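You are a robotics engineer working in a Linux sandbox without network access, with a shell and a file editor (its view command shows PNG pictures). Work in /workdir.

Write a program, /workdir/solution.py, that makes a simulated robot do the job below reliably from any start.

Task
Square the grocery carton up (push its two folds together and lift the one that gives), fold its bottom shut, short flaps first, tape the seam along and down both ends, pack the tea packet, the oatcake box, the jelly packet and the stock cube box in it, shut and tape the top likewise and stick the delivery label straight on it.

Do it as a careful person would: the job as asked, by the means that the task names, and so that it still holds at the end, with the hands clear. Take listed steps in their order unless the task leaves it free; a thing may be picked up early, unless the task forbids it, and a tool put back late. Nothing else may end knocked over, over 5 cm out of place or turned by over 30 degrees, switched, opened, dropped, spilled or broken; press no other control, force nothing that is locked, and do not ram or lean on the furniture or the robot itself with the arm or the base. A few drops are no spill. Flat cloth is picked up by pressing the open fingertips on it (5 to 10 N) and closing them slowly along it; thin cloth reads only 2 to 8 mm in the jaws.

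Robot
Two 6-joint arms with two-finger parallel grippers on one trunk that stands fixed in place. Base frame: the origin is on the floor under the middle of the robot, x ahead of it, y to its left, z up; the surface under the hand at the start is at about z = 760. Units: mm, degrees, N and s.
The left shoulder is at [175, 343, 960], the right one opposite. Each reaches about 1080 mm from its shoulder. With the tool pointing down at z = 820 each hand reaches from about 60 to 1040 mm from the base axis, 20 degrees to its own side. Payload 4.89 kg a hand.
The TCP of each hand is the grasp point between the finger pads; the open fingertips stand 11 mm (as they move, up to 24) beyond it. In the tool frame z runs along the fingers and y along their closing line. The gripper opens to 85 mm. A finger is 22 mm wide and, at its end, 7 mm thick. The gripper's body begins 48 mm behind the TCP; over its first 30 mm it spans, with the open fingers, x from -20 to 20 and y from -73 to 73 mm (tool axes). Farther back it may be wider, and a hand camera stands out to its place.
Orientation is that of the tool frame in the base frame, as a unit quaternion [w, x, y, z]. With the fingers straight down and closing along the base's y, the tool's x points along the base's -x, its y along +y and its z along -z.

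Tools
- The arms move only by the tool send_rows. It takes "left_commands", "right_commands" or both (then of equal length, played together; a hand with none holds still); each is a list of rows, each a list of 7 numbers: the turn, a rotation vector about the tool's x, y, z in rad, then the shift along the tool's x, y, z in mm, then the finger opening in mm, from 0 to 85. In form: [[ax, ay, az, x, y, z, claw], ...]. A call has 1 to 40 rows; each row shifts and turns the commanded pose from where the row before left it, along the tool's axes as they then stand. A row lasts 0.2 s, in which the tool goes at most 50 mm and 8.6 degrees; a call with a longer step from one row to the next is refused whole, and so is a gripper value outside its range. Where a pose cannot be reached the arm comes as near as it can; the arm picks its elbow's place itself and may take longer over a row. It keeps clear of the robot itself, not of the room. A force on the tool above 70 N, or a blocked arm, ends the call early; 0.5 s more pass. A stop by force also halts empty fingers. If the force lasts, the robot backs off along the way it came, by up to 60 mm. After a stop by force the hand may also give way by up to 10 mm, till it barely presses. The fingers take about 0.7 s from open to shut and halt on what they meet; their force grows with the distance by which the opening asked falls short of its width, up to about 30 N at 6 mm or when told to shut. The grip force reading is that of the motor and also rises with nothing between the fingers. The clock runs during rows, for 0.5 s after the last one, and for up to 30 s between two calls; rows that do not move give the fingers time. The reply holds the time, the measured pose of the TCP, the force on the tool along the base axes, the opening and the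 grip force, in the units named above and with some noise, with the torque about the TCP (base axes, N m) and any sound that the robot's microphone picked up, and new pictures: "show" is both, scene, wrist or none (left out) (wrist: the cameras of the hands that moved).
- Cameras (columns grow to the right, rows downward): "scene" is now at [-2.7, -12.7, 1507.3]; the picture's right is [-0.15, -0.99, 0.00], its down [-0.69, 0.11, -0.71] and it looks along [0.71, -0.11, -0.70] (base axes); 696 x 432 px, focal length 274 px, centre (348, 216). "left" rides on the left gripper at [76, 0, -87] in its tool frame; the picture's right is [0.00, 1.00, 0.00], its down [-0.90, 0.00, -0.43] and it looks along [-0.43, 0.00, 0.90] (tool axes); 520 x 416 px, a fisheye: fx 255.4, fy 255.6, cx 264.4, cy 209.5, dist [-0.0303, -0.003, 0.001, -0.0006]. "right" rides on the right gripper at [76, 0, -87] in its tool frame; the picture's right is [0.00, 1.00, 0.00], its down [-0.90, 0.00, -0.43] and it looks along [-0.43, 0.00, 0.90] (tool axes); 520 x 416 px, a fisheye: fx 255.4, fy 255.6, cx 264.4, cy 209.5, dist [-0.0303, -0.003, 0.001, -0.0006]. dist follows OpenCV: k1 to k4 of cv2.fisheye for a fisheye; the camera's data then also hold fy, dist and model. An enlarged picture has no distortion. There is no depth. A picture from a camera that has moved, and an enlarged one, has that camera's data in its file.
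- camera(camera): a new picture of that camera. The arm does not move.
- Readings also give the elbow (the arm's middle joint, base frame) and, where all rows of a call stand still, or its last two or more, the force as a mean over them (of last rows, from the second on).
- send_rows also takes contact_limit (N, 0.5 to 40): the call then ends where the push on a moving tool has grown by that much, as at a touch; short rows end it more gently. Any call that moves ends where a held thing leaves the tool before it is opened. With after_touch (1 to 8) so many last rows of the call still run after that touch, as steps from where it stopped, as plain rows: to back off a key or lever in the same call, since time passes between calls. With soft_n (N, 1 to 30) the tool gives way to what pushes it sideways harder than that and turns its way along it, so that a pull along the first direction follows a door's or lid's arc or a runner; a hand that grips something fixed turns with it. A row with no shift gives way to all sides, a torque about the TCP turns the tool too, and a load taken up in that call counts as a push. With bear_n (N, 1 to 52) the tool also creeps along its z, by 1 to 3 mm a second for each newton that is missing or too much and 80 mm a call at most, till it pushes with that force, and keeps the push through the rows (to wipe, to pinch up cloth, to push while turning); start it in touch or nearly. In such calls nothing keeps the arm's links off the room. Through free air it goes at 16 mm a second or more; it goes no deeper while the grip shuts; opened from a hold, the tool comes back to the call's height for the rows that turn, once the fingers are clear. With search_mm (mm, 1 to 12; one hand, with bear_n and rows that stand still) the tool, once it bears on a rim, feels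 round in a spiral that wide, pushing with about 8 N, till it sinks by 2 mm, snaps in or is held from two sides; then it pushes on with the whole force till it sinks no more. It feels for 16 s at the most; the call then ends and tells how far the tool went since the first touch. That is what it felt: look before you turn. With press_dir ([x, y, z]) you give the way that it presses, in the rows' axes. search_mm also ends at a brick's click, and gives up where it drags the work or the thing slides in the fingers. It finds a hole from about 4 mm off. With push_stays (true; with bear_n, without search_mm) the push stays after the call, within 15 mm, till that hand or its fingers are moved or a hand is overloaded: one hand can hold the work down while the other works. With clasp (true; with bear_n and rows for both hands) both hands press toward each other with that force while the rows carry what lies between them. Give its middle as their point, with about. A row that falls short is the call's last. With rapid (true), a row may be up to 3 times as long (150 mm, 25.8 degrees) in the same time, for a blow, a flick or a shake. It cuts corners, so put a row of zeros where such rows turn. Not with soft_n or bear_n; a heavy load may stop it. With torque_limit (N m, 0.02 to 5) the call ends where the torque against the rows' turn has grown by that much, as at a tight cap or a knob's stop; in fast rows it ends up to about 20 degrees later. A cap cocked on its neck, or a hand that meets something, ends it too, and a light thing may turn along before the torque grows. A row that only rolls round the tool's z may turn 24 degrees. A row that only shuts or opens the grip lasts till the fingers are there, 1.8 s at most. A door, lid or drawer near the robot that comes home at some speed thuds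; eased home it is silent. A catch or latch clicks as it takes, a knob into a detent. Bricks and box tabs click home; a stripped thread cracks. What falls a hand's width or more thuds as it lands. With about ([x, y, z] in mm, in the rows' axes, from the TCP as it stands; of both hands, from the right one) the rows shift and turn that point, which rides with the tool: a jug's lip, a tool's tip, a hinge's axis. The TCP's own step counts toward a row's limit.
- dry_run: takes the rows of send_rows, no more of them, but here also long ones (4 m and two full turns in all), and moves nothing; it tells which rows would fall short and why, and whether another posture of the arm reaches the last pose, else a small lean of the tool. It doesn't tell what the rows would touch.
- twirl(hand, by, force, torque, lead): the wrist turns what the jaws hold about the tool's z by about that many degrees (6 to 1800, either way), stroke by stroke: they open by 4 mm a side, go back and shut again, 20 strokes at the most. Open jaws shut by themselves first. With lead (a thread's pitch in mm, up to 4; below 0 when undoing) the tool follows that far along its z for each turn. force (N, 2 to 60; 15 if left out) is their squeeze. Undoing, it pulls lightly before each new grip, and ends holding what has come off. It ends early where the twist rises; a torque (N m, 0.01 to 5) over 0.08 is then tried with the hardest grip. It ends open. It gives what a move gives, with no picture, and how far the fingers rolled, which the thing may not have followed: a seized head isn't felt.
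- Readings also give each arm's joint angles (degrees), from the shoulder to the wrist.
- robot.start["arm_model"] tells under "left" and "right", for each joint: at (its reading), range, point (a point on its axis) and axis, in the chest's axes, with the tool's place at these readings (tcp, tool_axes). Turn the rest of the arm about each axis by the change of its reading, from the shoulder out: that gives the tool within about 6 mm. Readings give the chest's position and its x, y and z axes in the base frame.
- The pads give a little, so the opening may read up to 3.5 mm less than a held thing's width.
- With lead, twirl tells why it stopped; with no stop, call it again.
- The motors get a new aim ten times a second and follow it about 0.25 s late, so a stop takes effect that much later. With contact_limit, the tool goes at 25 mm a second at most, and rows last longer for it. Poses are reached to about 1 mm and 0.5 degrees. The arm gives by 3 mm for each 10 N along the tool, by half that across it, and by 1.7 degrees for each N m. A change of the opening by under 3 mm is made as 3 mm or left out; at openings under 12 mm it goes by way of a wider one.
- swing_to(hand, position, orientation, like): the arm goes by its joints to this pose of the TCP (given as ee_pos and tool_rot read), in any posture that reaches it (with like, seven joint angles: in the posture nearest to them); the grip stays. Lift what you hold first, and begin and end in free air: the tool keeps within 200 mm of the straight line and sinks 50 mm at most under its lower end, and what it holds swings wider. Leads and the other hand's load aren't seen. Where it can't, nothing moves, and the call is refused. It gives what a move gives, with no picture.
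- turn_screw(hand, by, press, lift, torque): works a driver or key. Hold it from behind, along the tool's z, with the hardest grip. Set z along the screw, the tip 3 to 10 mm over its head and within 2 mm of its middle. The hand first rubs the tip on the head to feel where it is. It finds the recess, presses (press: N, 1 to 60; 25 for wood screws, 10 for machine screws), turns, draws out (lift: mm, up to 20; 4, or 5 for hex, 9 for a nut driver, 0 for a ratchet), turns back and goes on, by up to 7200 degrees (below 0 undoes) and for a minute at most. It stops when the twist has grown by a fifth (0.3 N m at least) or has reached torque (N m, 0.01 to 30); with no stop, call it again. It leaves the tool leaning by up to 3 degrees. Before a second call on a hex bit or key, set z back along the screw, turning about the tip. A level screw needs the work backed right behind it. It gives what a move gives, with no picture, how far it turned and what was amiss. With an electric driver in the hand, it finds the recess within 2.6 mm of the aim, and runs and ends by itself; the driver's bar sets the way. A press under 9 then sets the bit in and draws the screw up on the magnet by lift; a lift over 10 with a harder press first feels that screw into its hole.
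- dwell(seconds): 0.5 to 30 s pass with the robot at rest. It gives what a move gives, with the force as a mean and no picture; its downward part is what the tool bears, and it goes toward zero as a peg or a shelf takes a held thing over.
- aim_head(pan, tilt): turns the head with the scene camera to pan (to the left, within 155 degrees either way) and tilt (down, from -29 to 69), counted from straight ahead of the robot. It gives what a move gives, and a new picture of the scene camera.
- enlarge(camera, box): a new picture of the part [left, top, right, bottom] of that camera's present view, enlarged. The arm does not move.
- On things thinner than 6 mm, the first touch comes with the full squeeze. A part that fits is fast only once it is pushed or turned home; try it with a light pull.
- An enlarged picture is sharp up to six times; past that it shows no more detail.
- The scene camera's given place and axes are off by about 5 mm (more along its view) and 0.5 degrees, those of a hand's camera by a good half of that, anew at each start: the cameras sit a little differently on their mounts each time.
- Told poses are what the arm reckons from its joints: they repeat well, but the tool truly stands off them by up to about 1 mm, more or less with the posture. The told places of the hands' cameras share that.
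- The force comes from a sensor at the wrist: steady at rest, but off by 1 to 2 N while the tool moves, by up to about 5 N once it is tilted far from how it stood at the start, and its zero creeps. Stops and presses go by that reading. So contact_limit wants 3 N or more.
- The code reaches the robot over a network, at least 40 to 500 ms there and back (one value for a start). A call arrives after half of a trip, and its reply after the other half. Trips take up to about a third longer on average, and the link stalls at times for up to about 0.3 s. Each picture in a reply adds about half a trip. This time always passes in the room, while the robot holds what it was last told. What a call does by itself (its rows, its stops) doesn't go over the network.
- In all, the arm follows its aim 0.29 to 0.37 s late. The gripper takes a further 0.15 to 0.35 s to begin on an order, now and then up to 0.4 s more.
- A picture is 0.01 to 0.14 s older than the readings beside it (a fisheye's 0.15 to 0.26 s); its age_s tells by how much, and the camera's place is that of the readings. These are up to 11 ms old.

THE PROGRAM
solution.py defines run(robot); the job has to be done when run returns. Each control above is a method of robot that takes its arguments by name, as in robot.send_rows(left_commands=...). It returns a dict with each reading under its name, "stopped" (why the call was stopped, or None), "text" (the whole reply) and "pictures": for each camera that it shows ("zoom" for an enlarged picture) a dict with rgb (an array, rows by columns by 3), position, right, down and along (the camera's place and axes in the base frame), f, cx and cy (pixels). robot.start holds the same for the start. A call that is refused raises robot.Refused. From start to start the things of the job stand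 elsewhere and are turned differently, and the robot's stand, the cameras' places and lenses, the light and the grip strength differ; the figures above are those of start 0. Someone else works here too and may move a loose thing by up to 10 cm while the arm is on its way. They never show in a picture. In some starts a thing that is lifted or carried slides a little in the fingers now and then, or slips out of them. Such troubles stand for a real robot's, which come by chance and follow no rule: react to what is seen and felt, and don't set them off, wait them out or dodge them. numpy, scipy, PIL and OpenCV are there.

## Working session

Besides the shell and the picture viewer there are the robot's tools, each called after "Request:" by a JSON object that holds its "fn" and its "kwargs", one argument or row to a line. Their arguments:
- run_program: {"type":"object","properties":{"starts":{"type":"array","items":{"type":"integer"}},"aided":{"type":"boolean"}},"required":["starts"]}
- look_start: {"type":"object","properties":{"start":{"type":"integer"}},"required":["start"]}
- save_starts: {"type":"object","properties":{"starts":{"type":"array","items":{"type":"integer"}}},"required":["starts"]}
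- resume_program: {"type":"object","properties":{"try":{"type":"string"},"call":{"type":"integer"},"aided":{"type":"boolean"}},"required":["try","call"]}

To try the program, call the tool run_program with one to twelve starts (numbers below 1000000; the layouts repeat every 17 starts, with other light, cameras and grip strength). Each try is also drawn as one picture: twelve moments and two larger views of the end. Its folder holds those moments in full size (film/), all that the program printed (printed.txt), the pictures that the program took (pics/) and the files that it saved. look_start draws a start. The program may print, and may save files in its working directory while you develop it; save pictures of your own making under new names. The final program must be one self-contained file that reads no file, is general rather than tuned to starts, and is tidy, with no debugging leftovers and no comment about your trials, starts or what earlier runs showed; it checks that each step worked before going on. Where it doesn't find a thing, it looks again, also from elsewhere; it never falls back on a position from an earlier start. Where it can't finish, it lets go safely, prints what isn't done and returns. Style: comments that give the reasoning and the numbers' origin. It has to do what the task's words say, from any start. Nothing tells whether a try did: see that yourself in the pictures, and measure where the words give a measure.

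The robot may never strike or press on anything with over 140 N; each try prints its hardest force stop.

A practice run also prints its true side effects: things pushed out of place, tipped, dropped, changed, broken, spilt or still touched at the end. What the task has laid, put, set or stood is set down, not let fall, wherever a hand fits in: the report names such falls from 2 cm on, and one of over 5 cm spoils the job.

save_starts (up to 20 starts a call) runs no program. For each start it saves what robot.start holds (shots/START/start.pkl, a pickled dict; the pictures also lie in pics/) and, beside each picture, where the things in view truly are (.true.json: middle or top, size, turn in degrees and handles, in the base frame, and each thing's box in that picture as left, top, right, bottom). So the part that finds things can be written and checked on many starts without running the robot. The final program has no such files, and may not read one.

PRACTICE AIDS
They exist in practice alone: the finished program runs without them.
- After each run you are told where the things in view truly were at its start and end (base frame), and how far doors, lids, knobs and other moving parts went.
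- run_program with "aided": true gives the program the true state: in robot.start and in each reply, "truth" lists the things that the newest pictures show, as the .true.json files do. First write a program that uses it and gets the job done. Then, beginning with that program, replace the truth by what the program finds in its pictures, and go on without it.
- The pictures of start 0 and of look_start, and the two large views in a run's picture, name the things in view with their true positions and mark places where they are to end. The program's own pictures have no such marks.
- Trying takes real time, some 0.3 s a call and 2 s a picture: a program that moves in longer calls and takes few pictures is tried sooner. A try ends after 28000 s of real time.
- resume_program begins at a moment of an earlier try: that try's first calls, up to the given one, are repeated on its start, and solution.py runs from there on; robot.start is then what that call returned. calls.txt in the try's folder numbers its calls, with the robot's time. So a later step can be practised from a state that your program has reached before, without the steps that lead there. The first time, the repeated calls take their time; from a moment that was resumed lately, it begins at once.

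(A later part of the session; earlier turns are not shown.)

```bash
cd /workdir/dev; sed -n 1,430p job.py
```

```text
# ---------------------------------------------------------------- the job

TRIES = 4  # for each step
# The gun's weight twists it in the fingers, so they take the handle as near to the roll as they fit, leaning away from
# it by 20 degrees, and 7 mm above its middle to stay off the table. The camera is on the side of the roll and sees it.
GUN_GRIP = vec(-188, 33, 7)
GUN_TO_TOOL = frame((sin(20), 0, -cos(20)), (1, 0, 0))
# A fallen gun is taken this far from its handle's end: long enough for a look's error and for its creep as it swings
# down, and short enough to pass under the palm, which is 48 mm behind the TCP.
GUN_STUB = 34.0
# The open gripper (146 mm) fits into the carton only on its middle line. So the goods go on two stacks along that line,
# 80 and 54 mm high under a lid at 90, each 15 mm from its end wall.
STACK = {"tea packet": -48.0, "oatcake box": -48.0, "jelly packet": 62.0, "stock cube box": 62.0}
# A good is taken this far off its middle, with the camera on that side: in the carton, the side away from the end wall.
GOOD_OFFSET = 12.0
# The side on which the left hand's camera has room over the tray: away from the carton, and with the last joint off its end.
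ROOMY = vec(-0.3, 1, 0)
# The leaflet shows the label along one long flap, lapping over the tape: v of its middle, with 4 mm left to the edge.
LABEL_AT = -46.0
LABEL_PINCH = 13.0  # how much of the label the fingers take: the feeder's peel bar is 18 mm in


def bite(high):
    """How far the open fingertips go down a good's sides: as far as they stay above the tray's rim and the knuckles above the next good."""
    return min(24.0, high - 12.0)


class Job(Eyes):
    """The steps of the task. Heights h count from the table; u and v are those of the carton unless said otherwise."""

    def __init__(self, robot):
        super().__init__(robot)
        self.work = self.near = None  # where the carton is folded and taped, and where it is turned over
        self.taken = {}  # for each hand: the pose and opening with which it took what it holds
        self.gun_in_hand = None  # the roller's place and the gun's axes in the tool frame
        self.gun_rest = None  # the same in the base frame, as it lay
        self.gun_place, self.gun_astray = None, False  # where the gun was first found, and whether it may be elsewhere
        self.hub_error = None
        self.packed = []
        self.spare, self.good_astray = None, False  # the tray's near end, and whether the good in turn may have fallen

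    def steps(self):
        """Each step's name, the look that tells whether it is done, and the work."""
        def becomes(before, after):
            return lambda: self.see_carton(before, after) == after

        def close(end):
            return [("fold the %s flaps" % end, becomes(end + " open", end + " ajar"), lambda: self.fold_flaps(end)),
                    ("tape the " + end, lambda: self.is_taped(end), lambda: self.tape(end))]

        gun_back = ("put the tape gun back", self.gun_is_back, self.fetch_gun)
        return [("find the things", lambda: self.work is not None, self.survey),
                ("open the carton", becomes("flat", "skewed"), self.open_tube),
                ("square the carton", becomes("skewed", "square"), self.overbend),
                ("stand the carton bottom up", becomes("square", "bottom open"), self.stand_bottom_up),
                *close("bottom"), gun_back,
                ("tip the carton on its side", becomes("bottom shut", "on its side"),
                 lambda: self.tip_over(MIDDLE["bottom"], FLANK, "on its side")),
                ("stand the carton upright", becomes("on its side", "top open"), lambda: self.tip_over(FLANK, MIDDLE["top"], "top open")),
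                *[("pack the " + name, lambda name=name: self.is_packed(name), lambda name=name: self.pack(name)) for name in GOODS],
                *close("top"),
                ("stick the label on", self.is_labelled, self.stick_label), gun_back]

    def achieve(self, done, work):
        """Look, work and look again until a step is done; False if it won't be."""
        for tries in range(TRIES + 1):
            try:
                if done():
                    return True
                if tries < TRIES:
                    work()
            except (Trouble, self.robot.Refused) as trouble:
                print("Trouble:", trouble)
                if not self.withdraw():
                    break
        return False

    def withdraw(self):
        """Set the carton down, put back what else the hands hold, and park them; False if they can't get clear."""
        for _ in range(TRIES):
            try:
                self.settle()
                if "carton" in self.carries.values():
                    self.carries = {}
                    self.together([[self.here(h, -UP * 60) for h in HANDS]], step=3, contact_limit=4)
                low = [h for h in HANDS if self.aim[h][0][2] < TABLE + CRUISE]
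                self.grip(**{h: self.opening[h] if h in self.carries else np.clip(self.width(h) + 12, 30, 85) for h in HANDS})
                for hand in low:
                    ahead = self.gun_in_hand[1][:, 0] if self.carries.get(hand) == "tape gun" else vec(0, 0, 1)
                    # Back out by more than a finger's length, along the fingers or the gun, as far as there is room.
                    with suppress(Trouble):
                        self.move(**{hand: [self.here(hand, -self.aim[hand][1] @ ahead * 55)]}, step=10)
                self.rest(*[h for h in HANDS if h not in self.carries])
                for hand in list(self.carries):
                    self.put_back(hand)
                self.rest(*HANDS)
                return True
            except (Trouble, self.robot.Refused) as trouble:
                print("Trouble:", trouble)
        return False

    def take(self, hand, name, opening):
        """Note what the hand has just gripped, and how to put it back."""
        self.carries[hand], self.taken[hand] = name, (*self.pose(hand), opening)

    def put_back(self, hand):
        """Set a thing down where it was taken, by feel over the last 22 mm, since it may have slid in the fingers."""
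        place, R, opening = self.taken[hand]
        self.fly(hand, (place + UP * 200, R))
        if self.carries[hand] == "tape gun":
            # The gun is long: if it has turned in the fingers, the hand has to lean so that it lands flat.
            self.measure_gun()
            place, R, _ = self.gun_pose(*self.gun_rest)
        self.travel(**{hand: [(place + UP * 22, R)]}, step=25)
        self.touch(hand, -UP * 30, 7)
        if self.carries.pop(hand) == "tape gun":
            self.gun_astray = False
        self.grip(**{hand: opening})
        self.move(**{hand: [self.here(hand, UP * 100)]})

    def survey(self):
        self.rest(*HANDS)
        self.scan("left", GOODS)
        nearest = min(GOODS, key=lambda name: self.spots[name].x)
        self.calibrate(nearest)
        self.spare = Spot(self.spots[nearest].x, self.spots[nearest].y, 0)
        self.scan("right", ("tape gun", "label"))
        self.calibrate("tape gun")
        self.gun_place = self.spots["tape gun"]
        # The search for the carton begins beside the tray.
        x, y = np.median([(self.spots[name].x, self.spots[name].y) for name in GOODS], axis=0)
        self.carton = Spot(x, y - 250, 0)
        # The work is done between the shoulders, on the part of the table that the flat carton frees: 60 mm short of the
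        # tray's middle, which keeps the wrists off the leaflet behind, and within the 742 mm at which the right arm still
        # gets over the far flaps. Turned by 30 degrees, the carton can be held from beyond the gun's path without the
        # arms crossing; it is turned over square to the robot, where both wrists have the same room.
        self.work = Spot(min(x - 60, 742), -40, 30)
        self.near = Spot(self.work.x - 25, self.work.y + 5, 0)

    # ------------------------------------------------------------ squaring

    def open_tube(self):
        """Push the flat carton's two folds together and lift the one that gives: the right one, which lies on top."""
        # The left hand needs 42 mm between the tray and the fold.
        row = np.median([self.carton.local(self.spots[name].at(0, 0, 0))[0] for name in GOODS])
        lack = row + TRAY_WIDTH / 2 + 42 + LENGTH / 2
        if lack > 2:
            self.slide_flat(lack)
            self.see_carton("flat")
        c = self.carton
        self.rest(*HANDS)

        # A finger's flat side would clamp both layers of a fold and lock it, so only an edge may push, at the height of
        # the crease. With the outer edge on the table, leans of 7 and 25 degrees put the inner one at 3 and 9 mm.
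        def stop(u, h=0.0, lean=7.0):
            return c.tip((u - 2 * FINGER * cos(lean), -27, h), (sin(lean), 0, -cos(lean)), (-1, 0, 0), 30, (FINGER, 0))

        def push(u, h=0.0):
            return c.tip((u, -27, h + 2 * FINGER * sin(25)), (-sin(25), 0, -cos(25)), (-1, 0, 0), 30, (FINGER, 0))

        left, right = -LENGTH / 2 - 6, LENGTH / 2 + WIDTH + 8
        self.travel(left=[stop(left, 200), stop(left, 30)], right=[push(right, 200), push(right, 30)])
        self.settle()
        self.move(left=[stop(left, 18)] * 2, right=[push(right, 18)] * 2)
        for hand in HANDS:
            went = self.touch(hand, -UP * 22, 3)
            # A finger that lands on the carton stops at least a board's thickness early.
            if went is None or went < 15.5:
                raise Trouble("a finger did not reach the table beside the carton's fold")
        if self.touch("right", -c.U * 30, 5) is None:
            raise Trouble("the fingers did not find the carton's folds")
        left_at, right_at = self.aim["left"][0] - stop(0)[0], self.aim["right"][0] - push(0)[0]

        def folds(angle):
            """The right fold on its arc, with the end walls at this angle."""
            # The left hand does the first 90 mm of the closing: that moves the carton clear of the tray for the overbend.
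            shift = min(90.0, WIDTH * (1 - cos(angle)))
            # Nearly flat, the carton gives only to about 10 N, which is 9.5 mm of the two arms' give.
            squeeze = np.interp(angle, [12, 30], [9.5, 2])
            # The left hand leans out of the way of the rising wall.
            lean = np.interp(angle, [20, 50, 95], [7, 12, 30])
            rise = WIDTH * (sin(angle) - sin(2)) + np.interp(angle, [2, 10], [0, 3])
            return (shifted(stop(shift, 0, lean), left_at),
                    shifted(push(shift - squeeze - WIDTH * (1 - cos(angle)), rise), right_at))

        self.together([folds(2)] * 3)
        for angles in (np.arange(3, 21), np.arange(24, 101, 4)):
            if self.together([folds(a) for a in angles], step=10, contact_limit=20):
                raise Trouble("the carton did not give")
        self.carton, self.state = c.moved(u=90 - 6), "skewed"
        # The tube springs most of the way back; the finger goes with it, so that it doesn't snap.
        arc = [self.here("right", WIDTH * (c.U * (cos(a) - cos(100)) + UP * (sin(a) - sin(100)))) for a in range(96, 47, -4)]
        self.move(right=arc, step=12)
        self.move(right=[self.here("right", c.U * 35 - UP * 10)], step=4)
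        self.move(left=[self.here("left", -c.U * 10), self.here("left", -c.U * 20 + UP * 200)],
                  right=[self.here("right", c.U * 10), self.here("right", c.U * 10 + UP * 120)])

    def slide_flat(self, by):
        """Slide the flat carton to the right under both hands' fingertips; 3 mm past the touch presses with about 7 N."""
        c = self.carton
        poses = [c.tip((u, 0, 30), -UP, (0, -1, 0), 60) for u in (-70, 230)]
        self.travel(left=[shifted(poses[0], UP * 150), poses[0]], right=[shifted(poses[1], UP * 150), poses[1]])
        for hand in HANDS:
            if self.touch(hand, -UP * 30, 4, 3) is None:
                raise Trouble("the flat carton is not under the fingers")
        press = -UP * 3
        way = [press] * 2 + [press + c.U * (by + 1)] * 3 + [c.U * by + UP * 10]
        self.together([[self.here(h, d) for h in HANDS] for d in way], step=6)
        self.together([[self.here(h, UP * 150) for h in HANDS]])
        self.carton = c.moved(u=by)

    def overbend(self):
        """Bend the tube on past square, to the 135 degrees that its creases allow, so that it springs back to about square."""
        c = self.carton
        self.rest(*HANDS)

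        def pin(v, h):
            """The left hand holds the lowest flap down from the robot's side, laid back under the sweep of the upper one."""
            return c.tip((20, v, h), (0, sin(50), -cos(50)), (0, -1, 0), 50, (FINGER, 0))

        def wall(angle, gap=0.0):
            """The right hand pushes the upper fold while that overhangs, and then the wall itself, 20 mm from the fold."""
            if angle < 90:
                u, h = WIDTH * cos(angle) + BOARD * sin(angle), WIDTH * sin(angle) - 20
            else:
                u, h = (WIDTH - 20) * cos(angle) + BOARD * sin(angle), (WIDTH - 20) * sin(angle) - BOARD * cos(angle)
            return c.tip((LENGTH / 2 + u + gap, 0, BOARD + h), -UP, (-1, 0, 0), 50, (FINGER, 0))

        edge, beside = -WALL / 2 - FLAP, wall(self.skew, 25)
        self.travel(left=[pin(edge - 65, 150), pin(edge - 30, 12)], right=[shifted(beside, UP * 150), beside])
        self.move(left=[pin(edge + 9, 12)] * 2)
        if self.touch("left", -UP * 15) is None:
            raise Trouble("the fingers did not find the flap to hold the carton by")
        self.move(left=[self.here("left", -UP * 5)] * 2)
        self.move(right=[wall(a) for a in np.linspace(self.skew, 126, 18)], step=12)
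        # Slowly into the creases' stop; the last 5 degrees are the arm's own give.
        self.move(right=[wall(a) for a in (130, 134, 138, 140, 140, 140)], step=4)
        self.state = "square"
        self.move(right=[wall(a) for a in np.linspace(130, 56, 16)], step=12)
        self.move(left=[self.here("left", UP * 25), self.here("left", UP * 40 - c.V * 80), self.here("left", UP * 250 - c.V * 80)],
                  right=[self.here("right", c.U * 20), self.here("right", c.U * 40 + UP * 80), self.here("right", c.U * 40 + UP * 160)])

    # ------------------------------------------------------------ turning it over

    def roll(self, hold, start, before, after):
        """Lift the held carton, turn its near side up on the way to its near place, and lower it till it stands.

        `before` and `after` are the heights of its middle, so its lowest edge keeps the same gap all the way: 22 mm,
        enough for the arms' lag and for the carton's sag, and little to fall should it slip.
        """
        def between(t, clear):
            spot = start.towards(self.near, t)
            return hold(spot.at(0, 0, before * cos(90 * t) + after * sin(90 * t) + clear), spot.axes @ turn((1, 0, 0), -90 * t))

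        self.carries = dict.fromkeys(HANDS, "carton")
        self.together([between(0, 22)], step=6)
        self.together([between(t, 22) for t in np.linspace(0, 1, 19)[1:]] + [between(1, 10)] * 3, step=15)
        if not self.together([between(1, -8)], step=2, contact_limit=4):
            raise Trouble("the carton did not come to stand on the table")
        self.carries, self.carton = {}, self.near

    def stand_bottom_up(self):
        """An open tube would fold between two hands, so each pinches one of the short bottom flaps, which point at the robot."""
        c, skew = self.carton, self.skew
        self.rest(*HANDS)

        def pinch(middle, axes, skew=90.0, back=0.0, opening=0.0):
            # The TCP is 15 mm in from the flap's edge. 22 mm above its middle and tilted by 11 degrees, the wrists clear the table.
            along, out = vec(cos(skew), 0, sin(skew)), vec(sin(skew), 0, -cos(skew))
            R = axes @ frame(vec(0, cos(11), 0) - along * sin(11), -along)
            grip = along * 22 - vec(0, WALL / 2 + FLAP - 14.5 + back, 0)
            return [(middle + axes @ (SIDE[h] * (vec(LENGTH / 2, 0, 0) + out * BOARD / 2) + grip), R, opening) for h in HANDS]

        middle = c.at(WIDTH / 2 * cos(skew), 0, BOARD + WIDTH / 2 * sin(skew))
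        before = pinch(middle, c.axes, skew, 50, 44)
        above = [(p + UP * 150, turn(c.U, -35) @ R, o) for p, R, o in before]
        self.travel(left=[above[0], before[0]], right=[above[1], before[1]])
        self.settle()
        if self.together([pinch(middle, c.axes, skew, 0, 44)], step=5, contact_limit=8):
            raise Trouble("a finger met the edge of a flap")
        self.grip(left=0, right=0)
        if not all(map(self.pinches_board, HANDS)):
            raise Trouble("a short flap is not between the fingers")
        # Off the table, the hands take out what is left of the skew.
        self.carries = dict.fromkeys(HANDS, "carton")
        self.together([pinch(middle + UP * 12, c.axes, skew), pinch(middle + UP * 22, c.axes)], step=5)
        self.roll(pinch, Spot(*middle[:2], c.heading), FLANK, MIDDLE["bottom"])
        self.state = "bottom open"
        self.grip(left=40, right=40)
        self.together([[self.here(h, UP * 55) for h in HANDS]])

    def pinches_board(self, hand):
        return BOARD - 2 < self.width(hand) < BOARD + 2.5

    def over_ends(self):
        """The hands' poses above the carton's ends, on the way to and from a clasp."""
        c = self.carton
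        return [(c.at(SIDE[h] * (END + 70), -50, 290), c.axes @ frame((-SIDE[h] * 0.4, 0.4, -1), (SIDE[h], 0, 0)), 70) for h in HANDS]

    def clasp(self, height, slant):
        """Take the carton between both hands by its end walls. Gives the function from a pose of it to the hands' poses.

        The fingers point `slant` degrees from straight down towards the far side. They lean in by 30 degrees, so that
        only their tips touch, and are 70 mm open, so that the carton can't swing between them.
        """
        c = self.carton
        self.rest(*HANDS)

        def hold(middle, axes, reach):
            poses = []
            for hand in HANDS:
                out = vec(SIDE[hand], 0, 0)
                R = axes @ frame(vec(0, sin(slant), -cos(slant)) * cos(30) - out * sin(30), out)
                poses.append((middle + axes @ out * reach - R @ vec(-FINGER, 0, tip_reach(70)), R, 70))
            return poses

        middle = c.at(0, 0, height)
        beside = hold(middle, c.axes, END + 15)
        self.travel(**{h: [above, shifted(pose, SIDE[h] * c.U * 30 + UP * 70), pose]
                       for h, above, pose in zip(HANDS, self.over_ends(), beside)})
        self.settle()
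        if not self.together([hold(middle, c.axes, END - 8)], step=2, contact_limit=4):
            raise Trouble("the carton is not between the hands")
        closed = (self.aim["right"][0] - beside[1][0] - self.aim["left"][0] + beside[0][0]) @ c.U
        # Each hand had 15 mm to go; a look errs by less than 6.
        if closed / 2 > -9:
            raise Trouble("a hand met the carton too early")
        # 3.5 mm past the touch is about 10 N a side: several times the carton's weight, and far from crushing it.
        reach = END + 15 + closed / 2 - 3.5
        self.together([hold(middle, c.axes, reach)] * 3, step=2)
        return lambda at, axes: hold(at, axes, reach)

    def unclasp(self):
        out = self.carton.U
        self.together([[self.here(h, SIDE[h] * out * 15) for h in HANDS]] * 2, step=5)
        self.together([[self.here(h, SIDE[h] * out * 25 + UP * 60) for h in HANDS], self.over_ends()])

    def slide_to(self, goal, height):
        """Slide the standing carton to a place, unless it is as near to it as the arms' reach has room for."""
        start = self.carton
        if start.apart(goal) > 12 or abs(start.heading - goal.heading) > 4:
            hold = self.clasp(height, 15)
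            way = [start.towards(goal, t) for t in (*np.linspace(0, 1, 9)[1:], 1)]
            self.together([hold(spot.at(0, 0, height), spot.axes) for spot in way], step=12)
            self.carton = goal
            self.unclasp()
            self.see_carton(self.state)

    def tip_over(self, before, after, state):
        """A quarter turn. The hands begin 12 degrees short of level, so that they end about straight down."""
        self.slide_to(self.near, before)
        self.roll(self.clasp(before, 78), self.carton, before, after)
        self.state = state
        self.unclasp()

    # ------------------------------------------------------------ folding

    def fold_flaps(self, end):
        """Fold the short flaps in and the long ones over them. Angles count from upright; 90 is shut.

        A crease springs back by about half its bend. A short flap that stands up again would jam a long one, so the
        short ones are held down until a long one lies over them.
        """
        self.slide_to(self.work, MIDDLE[end])
        c, rim = self.carton, RIM[end]

        def against(out, aside, angle, far, along, camera, opening=0.0, gap=0.0):
            """A fingertip on the outer face of the flap on the side `out`, `aside` from its middle and `far` from its crease."""
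            out, R = vec(*out, 0), frame(along, camera)
            # The short flaps are creased a board's thickness lower, to lie under the long ones.
            crease = out * (vec(END, FLANK, 0) - BOARD / 2) + np.abs(np.cross(out, UP)) * aside + UP * (rim - BOARD * abs(out[0]))
            up, normal = UP * cos(angle) - out * sin(angle), out * cos(angle) + UP * sin(angle)
            # A fingertip is 7 mm thick: half of that if one finger pushes, all of it for two shut ones.
            half = 3.5 if opening else 7.0
            clear = BOARD / 2 + gap + FINGER * abs(normal @ R[:, 0]) + half * abs(normal @ R[:, 1])
            finger = (opening / 2 + 3.5) * np.sign(out @ R[:, 1]) if opening else 0.0
            return c.tip(crease + up * far + normal * clear, along, camera, opening, (0, finger))

        def crease(angle, gap=0.0):
            """Both short flaps at once and at their middles: the pushes cancel, so the carton neither slides nor shears."""
            return [against((s, 0), 0, angle, 66, (-s * sin(20), 0, -cos(20)), (s, 0, 0), 60, gap) for s in (-1, 1)]

        def shorts(angle):
            """The left hand takes its flap down first. The right one follows, wide open, so that it ends with one finger
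            on each flap's tip (they are 68 mm apart), on the near side, where the far long flap won't meet it."""
            lead, far = np.interp(angle, [35, 65], [35, 95]), np.interp(angle, [60, 90], [68, END - BOARD / 2 - (85 + 7) / 2])
            return (against((-1, 0), 40, lead, 58, (sin(30), 0, -cos(30)), (0, 1, 0)),
                    against((1, 0), -48, angle, far, (0, -sin(10), -cos(10)), (0, -1, 0), 85))

        def pinch(angle, back=0.0, opening=0.0):
            """The far long flap, pinched at its left end: a push from one side alone would slide the carton."""
            up = vec(0, -sin(angle), cos(angle))
            R = c.axes @ frame(vec(cos(25), 0, 0) - up * sin(25), -up)
            return c.at(*(vec(14 - LENGTH / 2 - back, FLANK - BOARD / 2, rim) + up * 62)), R, opening

        def long(hand, angle, gap=0.0):
            """The right hand on the near long flap, the left on the far one, each on its own half and leaning to its own side."""
            side = SIDE[hand]
            far = np.interp(angle, [0, 60], [74, 58])
            return against((0, -side), side * 55, angle, far, (-side * sin(30), 0, -cos(30)), (0, -1, 0), gap=gap)

        def press_down(hand, since):
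            """To 7 degrees past shut, which is the arm's give at the 10 N or so that close the flap."""
            outside = long(hand, since, 15)
            self.travel(**{hand: [shifted(outside, UP * 50), outside]})
            if self.move(**{hand: [long(hand, a) for a in np.linspace(since, 97, 17)]}, step=5, contact_limit=18):
                raise Trouble("a long flap jammed")

        # A flap folds at about 5 N; three times that means that something is in its way.
        left, right = crease(0, 15)
        self.travel(left=[shifted(left, UP * 45), left], right=[shifted(right, UP * 45), right])
        self.settle()
        if self.together([crease(a) for a in [*np.linspace(0, 98, 26), 98]], step=6, contact_limit=16):
            raise Trouble("the short flaps jammed")
        self.together([crease(a) for a in np.linspace(98, 35, 9)], step=12)
        self.together([[self.here(h, UP * 75 + SIDE[h] * c.U * 15) for h in HANDS]])
        left, right = shorts(35)
        self.travel(left=[shifted(left, UP * 60), left], right=[shifted(right, UP * 60), right])
        self.settle()
        if self.together([shorts(a) for a in np.linspace(35, 92, 20)], step=5, contact_limit=16):
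            raise Trouble("the short flaps jammed")

        # At 56 degrees the far flap keeps the short ones down, and the right hand can still get out.
        self.move(left=[self.here("left", UP * 20), self.here("left", UP * 115 - c.U * 50)], step=20)
        self.travel(left=[shifted(pinch(0, 60, 36), UP * 30), pinch(0, 60, 36)])
        self.move(left=[pinch(0, 0, 36)], step=10)
        self.grip(left=0)
        if not self.pinches_board("left"):
```

```bash
cd /workdir/dev; sed -n 430,840p job.py
```

```text
        if not self.pinches_board("left"):
            raise Trouble("the long flap is not between the fingers")
        self.move(left=[pinch(a) for a in range(0, 57, 4)])
        self.move(right=[self.here("right", UP * 20), self.here("right", UP * 120 + c.U * 20)], step=20)
        press_down("right", 0)

        # The near flap now holds the short ones. The far one is let go where it rests, and then pressed shut as well.
        self.move(left=[pinch(a) for a in range(56, 24, -4)])
        self.grip(left=30)
        self.move(left=[pinch(27, 60, 30), shifted(pinch(27, 60, 30), UP * 70)], step=20)
        press_down("left", 24)
        self.state = end + " ajar"
        self.together([[long(h, a) for h in HANDS] for a in np.arange(90, 29, -10)], step=12)
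        self.together([[self.here(h, UP * 60 + SIDE[h] * c.U * 80) for h in HANDS]])

    # ------------------------------------------------------------ taping

    def gun_pose(self, place, axes):
        """The right hand's pose that has the gun's roller at a place and its axes (nose, roll, side) so."""
        offset, tilt = self.gun_in_hand
        R = axes @ tilt.T
        return place - R @ offset, R, 0.0

    def measure_gun(self):
        """See how the gun sits in the fingers; gives where its hub seems to be."""
        photo, (p, R), (offset, tilt) = self.photo("right"), self.pose("right"), self.gun_in_hand
        seen = find_hub(photo, p + R @ (offset + tilt @ HUB), R @ tilt)
        if seen is None:
            raise Trouble("the tape gun does not show in the hand")
        hub, tilt = seen[0], R.T @ seen[1]
        self.gun_in_hand = R.T @ (hub - p) - self.hub_error - tilt @ HUB, tilt
        return hub

    def take_gun(self):
        self.gun_astray = True
        gun = self.see("tape gun")
        axes = np.column_stack([gun.V, -gun.U, UP])
        place, R = gun.at(0, 0, GUN_HEIGHT) + axes @ (GUN_GRIP - HANDLE * (1, 1, 0)), axes @ GUN_TO_TOOL
        # The last joint's range ends just past 171 degrees. If that is too little, the closing fingers turn the gun the rest.
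        R = turn(UP, max(0.0, self.joints("right", (place, R))[5] % 360 - 171)) @ R
        self.travel(right=[(place + UP * 170, R, 44), (place + UP * 45, R, 44)])
        self.settle(["right"])
        if self.move(right=[(place, R, 44)], step=5, contact_limit=8):
            raise Trouble("the fingers met the tape gun")
        self.grip(right=0)
        if not HANDLE_WIDTH - 4 < self.width("right") < HANDLE_WIDTH + 5:
            raise Trouble("the tape gun's handle is not between the fingers")
        self.gun_in_hand, self.hub_error = (-GUN_TO_TOOL.T @ GUN_GRIP, GUN_TO_TOOL.T), np.zeros(3)
        # While the gun still lies on the table the hub's height is known, and shows the camera's error along its view.
        self.hub_error = R.T @ UP * (self.measure_gun()[2] - TABLE - GUN_HEIGHT - HUB[2])
        self.gun_rest = self.pose("right")[0] + R @ (self.gun_in_hand[0] - self.hub_error), R @ GUN_TO_TOOL.T
        self.take("right", "tape gun", 44)
        self.move(right=[self.here("right", UP * 30)], step=6)
        self.move(right=[self.here("right", UP * 270)], step=25)

    def gun_is_back(self):
        """Whether the gun was put back, or else shows hub up and well within the 50 mm and 30 degrees allowed of its place.

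        Towards the feeder, where the knuckles may have only 6 mm to spare, its grip must not be off by more than 5.
        """
        if self.gun_astray:
            place = self.spots["tape gun"] = self.gun_place
            seen = self.look("right", place.at(0, 0, 330), 90).fit(tape_gun(), place, 60, 45)
            hub, grip = (place.local(seen.spot.at(0, v, 0)) - vec(0, v, 0) for v in (HUB[0] - HANDLE[0], GUN_GRIP[0] - HANDLE[0]))
            self.gun_astray = not (seen.clear and abs(seen.spot.heading - place.heading) < 15 and np.linalg.norm(hub) < 35 and grip[0] < 5)
        return not self.gun_astray

    def grip_fallen_gun(self):
        """Find the gun however it lies, and grip it near the end of its handle. Gives that place and the gun's slope."""
        name = "fallen gun"
        self.scan("right", [name], 180)
        # From right above the handle's end, whose height isn't known, and with the picture's long side along the gun.
        rough, looks = self.spots[name], {name: (fallen_gun(), (0, 0, 400)), "standing gun": (standing_gun(), (0, 20, 440))}
        gun, (wide, end, lie), *_ = self.find(name, "right", looks, name, rough, rough.heading % 180 - 90)[1]
        # The gun will swing about the very fingertips, and would slip off if they were past the handle's lower edge. So
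        # they aim at its middle, or just under, from above all of the gun. Plate up, the handle's end is on the table.
        slope, height, way = 0.0, 17 if lie == "plate up" else GUN_HEIGHT - 4, 160
        if lie == "standing":
            slope, height, way = STANDING, ROLLER - (HANDLE_END + GUN_STUB) * sin(STANDING) - HANDLE[1] * cos(STANDING), 70
        gun = gun.moved(v=end + GUN_STUB * cos(slope))
        # Straight down suits any height of the handle; aslant, the hand gets past what stands beside it, or farther out.
        for lean in (0, gun.V * 0.6, BASE.V * 0.4, gun.U * 0.4, -gun.U * 0.4):
            along = unit(lean - UP)
            # 10 mm to spare on each side; seen aslant, part of the handle's 32 mm thickness adds to its width.
            opening = wide + 20 + 32 * abs(along @ gun.U)
            # The side that faces the camera will be laid on the table, so that has to be the steel plate.
            place, R = gun.at(0, 0, height) - along * (tip_reach(wide) + way), frame(along, gun.V if lie == "plate up" else -gun.V)
            if any(self.arm["right"].posture((place + along * by, R)) is None for by in (0, way)):
                continue
            roll = self.joints("right", (place, R))[5]
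            R = turn(UP, roll - np.clip(roll, -171, 171)) @ R
            self.fly("right", (place, R, opening))
            if self.touch("right", along * way, 4, 5) is not None:
                # Back by more than the fingertips advance as they close.
                self.move(right=[self.here("right", -along * 6)])
            self.grip(right=0)
            if HANDLE_WIDTH - 4 < self.width("right") < 2 * HANDLE_WIDTH:
                return gun, slope
            self.grip(right=opening)
            self.move(right=[(place, R)], step=15)
        raise Trouble("the tape gun's handle is not between the fingers")

    def fetch_gun(self):
        """Bring a gun that has slipped out of the fingers back to its place, hub up.

        Lifted by the end of its handle it swings down between the fingers, and can then be laid down on either side.
        """
        (gun, slope), radius = self.grip_fallen_gun(), -HANDLE_END - GUN_STUB
        # The roller's place: 10 mm farther from the feeder, and less the 15 mm by which the fingertips are ahead of the TCP.
        rest = self.gun_place.moved(-10, -HANDLE[0] - 15)

        def lay(angle, lift=0.0):
            """The handle's end on its arc about the roller's place, from upright at 0 degrees to lying at 90.

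            The fingers point nearly level at first, which swings the nose over to the side away from the camera.
            """
            pitch = np.interp(angle, [45, 90], [80, 20])
            return (rest.at(0, -radius * sin(angle), GUN_HEIGHT + radius * cos(angle) + lift),
                    rest.axes @ frame((0, sin(pitch), -cos(pitch)), (0, -1, -1)))

        self.carries["right"], self.taken["right"] = "fallen gun", (*lay(90), 56)
        # Up on an arc about the roller, so that it doesn't drag, and across with the nose above the feeder and the goods.
        # That high, the arm reaches 880 mm ahead with a lean of 20 degrees.
        arc = np.linspace(slope, max(45, slope + 5), 4)[1:]
        self.move(right=[self.here("right", radius * (gun.V * (cos(slope) - cos(a)) + UP * (sin(a) - sin(slope)))) for a in arc], step=15)
        # Friction keeps the nose sticking out by some 200 mm, so the hand turns round only that far from the carton. Before
        # that, it just keeps the last joint off its end: the swing of the arm takes up to 35 degrees of it.
        ((x, y, _), R), roll = self.aim["right"], self.now["right_joint angles"][-1]
        aside = rest.at(70, -150, 400)
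        cameras = [turn(UP, roll - np.clip(roll, -most, most)) @ R[:, 0] for most in (160, 135)] + [-rest.V]
        high = [(place, frame((sin(20), 0, -cos(20)), camera))
                for place, camera in zip((vec(min(x, 880), y, aside[2]), aside, aside), cameras)]
        self.travel(right=[*high, lay(10, 60), lay(10)], step=25)
        self.move(right=[lay(a) for a in range(10, 81, 5)], step=15)
        # Twice the gun's weight, so that the touch doesn't end where the table only begins to take it over.
        self.touch("right", -UP * 70, 9, 3)
        # The handle is half as thick again as it is wide, which shows a gun on edge. It balances so up to 24 degrees:
        # tip it by 45, away from the feeder. If that leaves it plate up, the next try turns it over.
        if self.width("right") > 1.25 * HANDLE_WIDTH:
            p, R, _ = self.here("right", UP * 20)
            self.move(right=[(p, R), (p, turn(rest.V, -45) @ R)], step=5, spin=4)
        del self.carries["right"]
        self.grip(right=56)
        self.move(right=[self.here("right", -self.aim["right"][1][:, 2] * 100)], step=15)

    def tape(self, end):
        """One strip: up the right end wall, along the seam and down the left wall, while the left hand holds the carton.

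        Tape sticks from about 4 N on the roller. On a wall, 7 N is as much as the grip bears at the gun's lever.
        """
        if self.gun_astray:
            if not self.achieve(self.gun_is_back, self.fetch_gun):
                raise Trouble("the fallen tape gun could not be picked up")
            # Fetching a gun that lay against the carton may have moved that.
            self.see_carton(self.state)
        self.slide_to(self.work, MIDDLE[end])
        c, top = self.carton, RIM[end] + BOARD / 2
        self.take_gun()

        def gun(u, h, tilt):
            """The roller over the seam's line; the nose points down at tilt 0, and to the right at 90."""
            nose = c.U * sin(tilt) - UP * cos(tilt)
            return self.gun_pose(c.at(u, 0, h), np.column_stack([nose, np.cross(nose, c.V), -c.V]))

        def hold(h):
            """One finger on each long flap, to both sides of the tape's track, near the left end."""
            return c.tip((-85, 0, h), (sin(25), 0, -cos(25)), (-1, 0, 0), TAPE + 18, (FINGER, 0))

        # The leaflet shows the tape about 50 mm down the ends; it reaches some 10 mm beyond the roller.
        # At a tilt of -33 the roll, which trails the roller, keeps off the wall and the wrist stays high above the table.
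        wall, low, first = END + ROLLER, top - 47, -33
        self.travel(right=[gun(wall + 40, top + 90, first), gun(wall + 25, low, first)], step=30)
        # The flaps close at 12 N; the rest of the 20 N keeps the carton from sliding.
        self.travel(left=[hold(top + 110), hold(top + 65)])
        self.tare("left")
        self.move(left=[hold(top - 6)] * 2, step=6)
        self.bear("left", -UP, 20)
        self.measure_gun()
        # The hand leans to make up for a gun that has turned; past 15 degrees it would meet the other arm at the last wall.
        if np.linalg.norm(turn_between(self.gun_in_hand[1], GUN_TO_TOOL.T)) > math.radians(15):
            raise Trouble("the tape gun has turned too far in the fingers")
        self.move(right=[gun(wall + 5, low, first)], step=4)
        self.tare("right")
        right = wall + 5 - self.bear("right", -c.U, 6.5, 22)
        right -= self.stroke("right", UP * (top - 3 - low), -c.U, 6.5, 20)

        # The long flaps end 5 mm short of the walls. A pressed roller would catch on that step, so it passes corners 4 mm clear.
        corner = [(ROLLER + np.interp(a, [0, 30], [0, 4]), a) for a in range(0, 91, 10)]
        self.move(right=[gun(right - ROLLER + r * cos(a), top + r * sin(a), first * (1 - a / 90)) for r, a in corner], step=4)
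        last = LENGTH / 2 - 6
        self.move(right=[gun(last, top + ROLLER + 3, 0)], step=4)
        self.tare("right")
        deck = top + ROLLER + 3 - self.bear("right", -UP, 8, 18)
        deck -= self.stroke("right", -c.U * (last - 10), -UP, 8, 60)

        # Nearly half the seam is taped and keeps the flaps shut, so the left hand can make way.
        self.state = end + " shut"
        self.move(left=[self.here("left", UP * 30), self.here("left", UP * 60 - c.U * 60)], step=15)
        away = shifted(home("left"), UP * 60)
        self.travel(left=[away])
        deck -= self.stroke("right", -c.U * (last + 10), -UP, 8, 70)

        # With the gun tilted over the left end, the left hand fits in on the far flap. Its 26 N hold the carton against the roller.
        self.move(right=[gun(-last, deck, t) for t in range(0, 53, 4)])
        aside = c.tip((-80, 58, top + 25), (0.8, -0.9, -1), UP, 0)
        wait = shifted(aside, c.V * 40 + UP * 60 - c.U * 120)
        self.travel(left=[wait, aside])
        self.tare("left")
        self.bear("left", -UP, 26, 40)
        corner = [gun(-END - (ROLLER + 4) * sin(a), top + (ROLLER + 4) * cos(a), 52 + a / 5) for a in range(10, 91, 10)]
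        self.move(right=corner + [gun(-wall - 4, top - 6, 70)], step=4)
        self.tare("right")
        self.bear("right", c.U, 7, 22)
        self.stroke("right", -UP * (top - 6 - low), c.U, 7, 14)

        # The tape parts on the blade once it is drawn out by 100 mm; aslant, so that the wrist keeps off the left arm.
        self.move(right=[gun(-wall - 20, low, 70), shifted(gun(-wall - 95, low + 10, 70), c.V * 70)], step=10)
        self.move(left=[self.here("left", UP * 25)], right=[shifted(gun(-wall - 50, low + 10, 70), c.V * 20)], step=10)
        self.travel(left=[wait, away])
        self.travel(right=[gun(-wall - 40, top + 60, 40), gun(0, top + 60, 0), gun(wall + 40, top + 90, first)])
        self.put_back("right")

    def is_taped(self, end):
        """Whether the flaps are shut and tape shows, every 2 mm, along the seam and down both end walls; a speck or two may not."""
        if self.see_carton(end + " ajar", end + " shut") != end + " shut":
            return False
        c, top = self.carton, RIM[end] + BOARD / 2
        bare = bare_stretch(self.plan.photo, c, [(u, top) for u in range(-116, 117, 2)])
        for hand in HANDS:
            photo = self.look(hand, c.at(SIDE[hand] * 250, 0, top + 160), c.heading).photo
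            bare += bare_stretch(photo, c, [(SIDE[hand] * END, top - down) for down in range(8, 39, 2)])
        return bare < 4

    # ------------------------------------------------------------ packing

    def floor_for(self, name):
        """The height that a good is to stand on: the two layers of bottom flaps, and what is already on its stack."""
        return 2 * BOARD + sum(GOODS[other][2] for other in self.packed if STACK[other] == STACK[name])

    def is_inside(self, spot):
        return bool(np.all(np.abs(self.carton.local(spot.at(0, 0, 0))[:2]) < (END, FLANK)))

    def in_carton(self, name, sizes, floor):
        """The good as the last look at the carton shows it in there, with these sizes and at this height, or None."""
        seen = self.plan.fit(packet(name, floor, sizes), self.carton, WIDTH / 2, 90)
        # The goods are much alike in shape, and the oatcake box is nearly the board's colour: ask for strong edges all round.
        return seen if self.is_inside(seen.spot) and seen.clear and seen.edges > 0.6 else None

    def is_packed(self, name):
        """Whether the good shows on its stack, and was set down there and not dropped."""
        self.see_carton("top open")
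        if not self.good_astray and self.in_carton(name, GOODS[name], self.floor_for(name)):
            self.packed.append(name)
        return name in self.packed

    def pick(self, name, good, sizes, floor):
        """Grip a good from above, across the narrower of its two level sizes, and lift it a little."""
        _, wide, high = sizes
        room, start = ROOMY, floor + high + 25
        if self.is_inside(good):
            room, start = self.carton.at(0, 0, 0) - good.at(0, 0, 0), RIM["top"] + FLAP + 10
        way = math.copysign(1, good.U @ room)
        # The goods lie about 25 mm apart, so the fingers open by only 9 mm a side.
        self.fly("left", good.tip((GOOD_OFFSET * way, 0, start), -UP, (way, 0, 0), wide + 18))
        if self.touch("left", -UP * (start - floor - high + bite(high)), 8, 5) is not None:
            raise Trouble("the hand met something on its way down to the " + name)
        # 4 mm under its width holds a light box, and stays short of the full squeeze, which might spoil it.
        self.grip(left=wide - 4)
        if not wide - 2.8 < self.width("left") < wide + 4:
            raise Trouble("the %s is not between the fingers" % name)
        self.take("left", name, wide + 18)
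        self.good_astray = True
        # At the tray's far end the arm is nearly stretched, so there the hand comes nearer as it rises.
        nearer = BASE.V * np.clip(good.x - self.work.x - 100, 0, 10)
        self.move(left=[self.here("left", UP * 15), self.here("left", UP * 45 - nearer)], step=10)

    def see_fallen_good(self, name):
        """Where a good has come to rest, its sizes as it lies or stands there, and the height of what is under it."""
        long, wide, high = GOODS[name]
        lies = [(long, wide, high), (long, high, wide), (wide, high, long)]
        floors = {2 * BOARD, *map(self.floor_for, GOODS)}
        inside = [(seen, sizes, floor) for sizes in lies for floor in floors if (seen := self.in_carton(name, sizes, floor))]
        if inside:
            seen, sizes, floor = max(inside, key=lambda found: found[0].edges)
            return seen.spot, sizes, floor
        # The search begins under the middle of the way that it was carried.
        looks = {sizes: (packet(name, TRAY_FLOOR, sizes), (0, 0, 330)) for sizes in lies}
        sizes, seen = self.find(name, "left", looks, lies[0], Spot(self.work.x, self.spare.y - 50, 0), 90)
        return seen.spot, sizes, TRAY_FLOOR

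    def fetch_good(self, name):
        """Get a good that has slipped out of the fingers to lie flat and well clear of the carton again."""
        good, sizes, floor = self.see_fallen_good(name)
        # The knuckles need 80 mm beside the carton; a slide of under 12 mm would be left out.
        lack = self.carton.local(good.at(0, 0, 0))[0] + END + 80 + 12
        if sizes == GOODS[name] and lack <= 12:
            self.spots[name] = good
            return
        if lack > 12 and not self.is_inside(good):
            # Held near its rim, so that the left hand stays above the good.
            self.slide_to(self.carton.moved(u=lack), RIM["top"] - 22)
        self.pick(name, good, sizes, floor)

        # One that stands is tipped by 50 degrees on its lower edge: it balances up to 39. It comes to lie as at first,
        # with the hand leaning over the tray's near rim, or its left one if the good stood on end.
        long, wide, high = sizes
        tilt, edge = (0, -wide / 2) if sizes == GOODS[name] else (50, high / 2 - 5)
        spot = self.spare.moved(by=-90 if high > long else 0)
        way, up, across = math.copysign(1, spot.U @ ROOMY), vec(0, -sin(tilt), cos(tilt)), vec(0, cos(tilt), sin(tilt))
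        tips = vec(GOOD_OFFSET * way, edge, TRAY_FLOOR + 22) + across * wide / 2 + up * (high - bite(high))
        self.fly("left", (*spot.tip(tips, -up, (way, 0, 0), wide + 18)[:2], wide - 4))
        self.touch("left", -UP * 30, 5)
        del self.carries["left"]
        self.grip(left=wide + 12)
        self.move(left=[self.here("left", spot.axes @ up * 50), self.here("left", spot.axes @ up * 50 + UP * 80)], step=8)
        self.spots[name] = self.spare

    def pack(self, name):
        if self.good_astray:
            self.fetch_good(name)
        # Off its place, the carton's right stack may be beyond the left arm's reach.
        self.slide_to(self.near, MIDDLE["top"])
        c, (long, wide, high), u = self.carton, GOODS[name], STACK[name]
        good, inward = self.see(name), -np.sign(u)
        self.pick(name, good, GOODS[name], TRAY_FLOOR)

        # Across so high that it clears the flaps even if it swings down in the fingers, and down by feel till it stands.
        hang = math.hypot(long / 2 + GOOD_OFFSET, high)
        over = c.tip((u + GOOD_OFFSET * inward, 0, RIM["top"] + FLAP + 5 + hang), -UP, (inward, 0, 0), wide - 4)
        risen = vec(min(good.x, self.work.x), good.y, over[0][2]), self.aim["left"][1]
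        self.travel(left=[risen, over], step=30)
        down = over[0][2] - tip_reach(wide) - (TABLE + self.floor_for(name) + high - bite(high))
        went = self.touch("left", -UP * (down + 12), 4, 5)
        # It may have slid a little in the fingers, but not by half the height of the lowest good.
        if went is None or went < down - 14:
            raise Trouble("the %s did not go down into the carton" % name)
        del self.carries["left"]
        self.good_astray = False
        self.grip(left=wide + 12)
        self.move(left=[over[:2]], step=25)

    # ------------------------------------------------------------ labelling

    def is_labelled(self):
        self.see_carton("top shut")
        return self.plan.fit(label(RIM["top"] + BOARD), self.carton.moved(v=LABEL_AT, by=90), 60, 30).clear

    def stick_label(self):
        """Peel the label off by the end that overhangs the feeder, lay it free end first, and wipe it down."""
        c, top, half = self.carton, RIM["top"] + BOARD / 2, LABEL[1] / 2
        sheet = self.see("label")

        def pinch(v, h=0.0):
            """As near to level as the wrist gets over the table, and open just enough for the lower finger to pass under."""
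            return *sheet.tip((0, v - half, FEEDER + h), (0, sin(74), -cos(74)), (1, 0, 0), 0)[:2], 24

        def hold(at, u, h, pitch, opening=0.0):
            """The label trails to the left; u is where its middle would lie. The fingers point `pitch` from straight down."""
            return at.tip((u + half - LABEL_PINCH - 2, LABEL_AT, top + h), (-sin(pitch), 0, -cos(pitch)), (0, 1, 0), opening)

        def wipe(u, h):
            """Two fingertips, each a sixth of the label's width in from a long edge."""
            return c.tip((u, LABEL_AT, top + h), (sin(20), 0, -cos(20)), (-1, 0, 0), 44, (FINGER, 0))

        self.travel(right=[pinch(-53, 120), pinch(-18, 8)])
        self.settle(["right"])
        if self.move(right=[pinch(-10), pinch(LABEL_PINCH)], step=4, contact_limit=6):
            raise Trouble("the fingers met the label feeder")
        self.grip(right=0)
        self.take("right", "label", 24)
        self.move(right=[self.here("right", UP * 30)], step=2)
        self.move(right=[self.here("right", UP * 40 - sheet.V * 10)], step=4)

        # Paper doesn't show in the finger opening, so the left camera tells whether and how it hangs in the fingers:
        # at a height where its sagging end is clear of the carton, and 20 mm farther in, where there is brown all round it.
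        over, hanging = c.moved(v=20), c.moved(-8, LABEL_AT + 20, 90)
        self.travel(right=[self.here("right", UP * 140), hold(c, 23, 170, 70), hold(over, -5, 75, 70)], step=30)
        plan = self.look("left", hanging.at(0, 0, top + 75 + 260), c.heading)
        seen = plan.fit(label(top + 79, [(90 - 70, sag) for sag in range(6, 36, 2)]), hanging, 30, 15)
        if not seen.clear:
            del self.carries["right"]
            raise Trouble("the label is not in the fingers")
        # The frame in which the same hold puts the label straight and in its place.
        at = c.moved(-8, LABEL_AT, 90).moved(*seen.spot.local(over.at(0, 0, 0))[:2], c.heading - seen.spot.heading)
        self.travel(left=[wipe(-120, 220)])
        self.move(right=[hold(at, -5, 75, 70)] * 2, step=3)
        # As the label flattens on the way down it takes 5 mm more length. The hand steepens to keep its knuckles off the carton.
        self.move(right=[hold(at, *way) for way in ((-5, 56, 70), (-3, 45, 68), (-1, 35, 65), (0, 25, 61), (0, 16, 57))], step=3)

        # The left hand presses the laid end on, so that the label stays as the sticky end comes off the right finger.
        self.travel(left=[wipe(-40, 100), wipe(-35, 8)])
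        self.tare("left")
        self.bear("left", -UP, 8, 22)
        del self.carries["right"]
        self.move(right=[hold(at, 0, 20, 57, 14)] * 5)
        self.move(right=[hold(at, 53, 36, 57, 14)], step=4)

        # Wiping would drag the carton along, so the right hand holds it by the far flap. Out to each end of the label in turn.
        steady = c.tip((95, 45, top + 8), (-sin(35), 0, -cos(35)), (1, 0, 0), 30, (FINGER, 0))
        self.travel(right=[hold(at, 90, 80, 57, 14), shifted(steady, UP * 50), steady])
        self.tare("right")
        self.bear("right", -UP, 20, 30)
        self.stroke("left", c.U * (half + 30), -UP, 8, 32)
        self.move(left=[self.here("left", UP * 15), wipe(-25, 12), wipe(-25, 5)], step=10)
        self.bear("left", -UP, 8, 22)
        self.stroke("left", -c.U * (half - 29), -UP, 8, 32)
        self.together([[self.here(h, UP * 25) for h in HANDS]], step=8)
```

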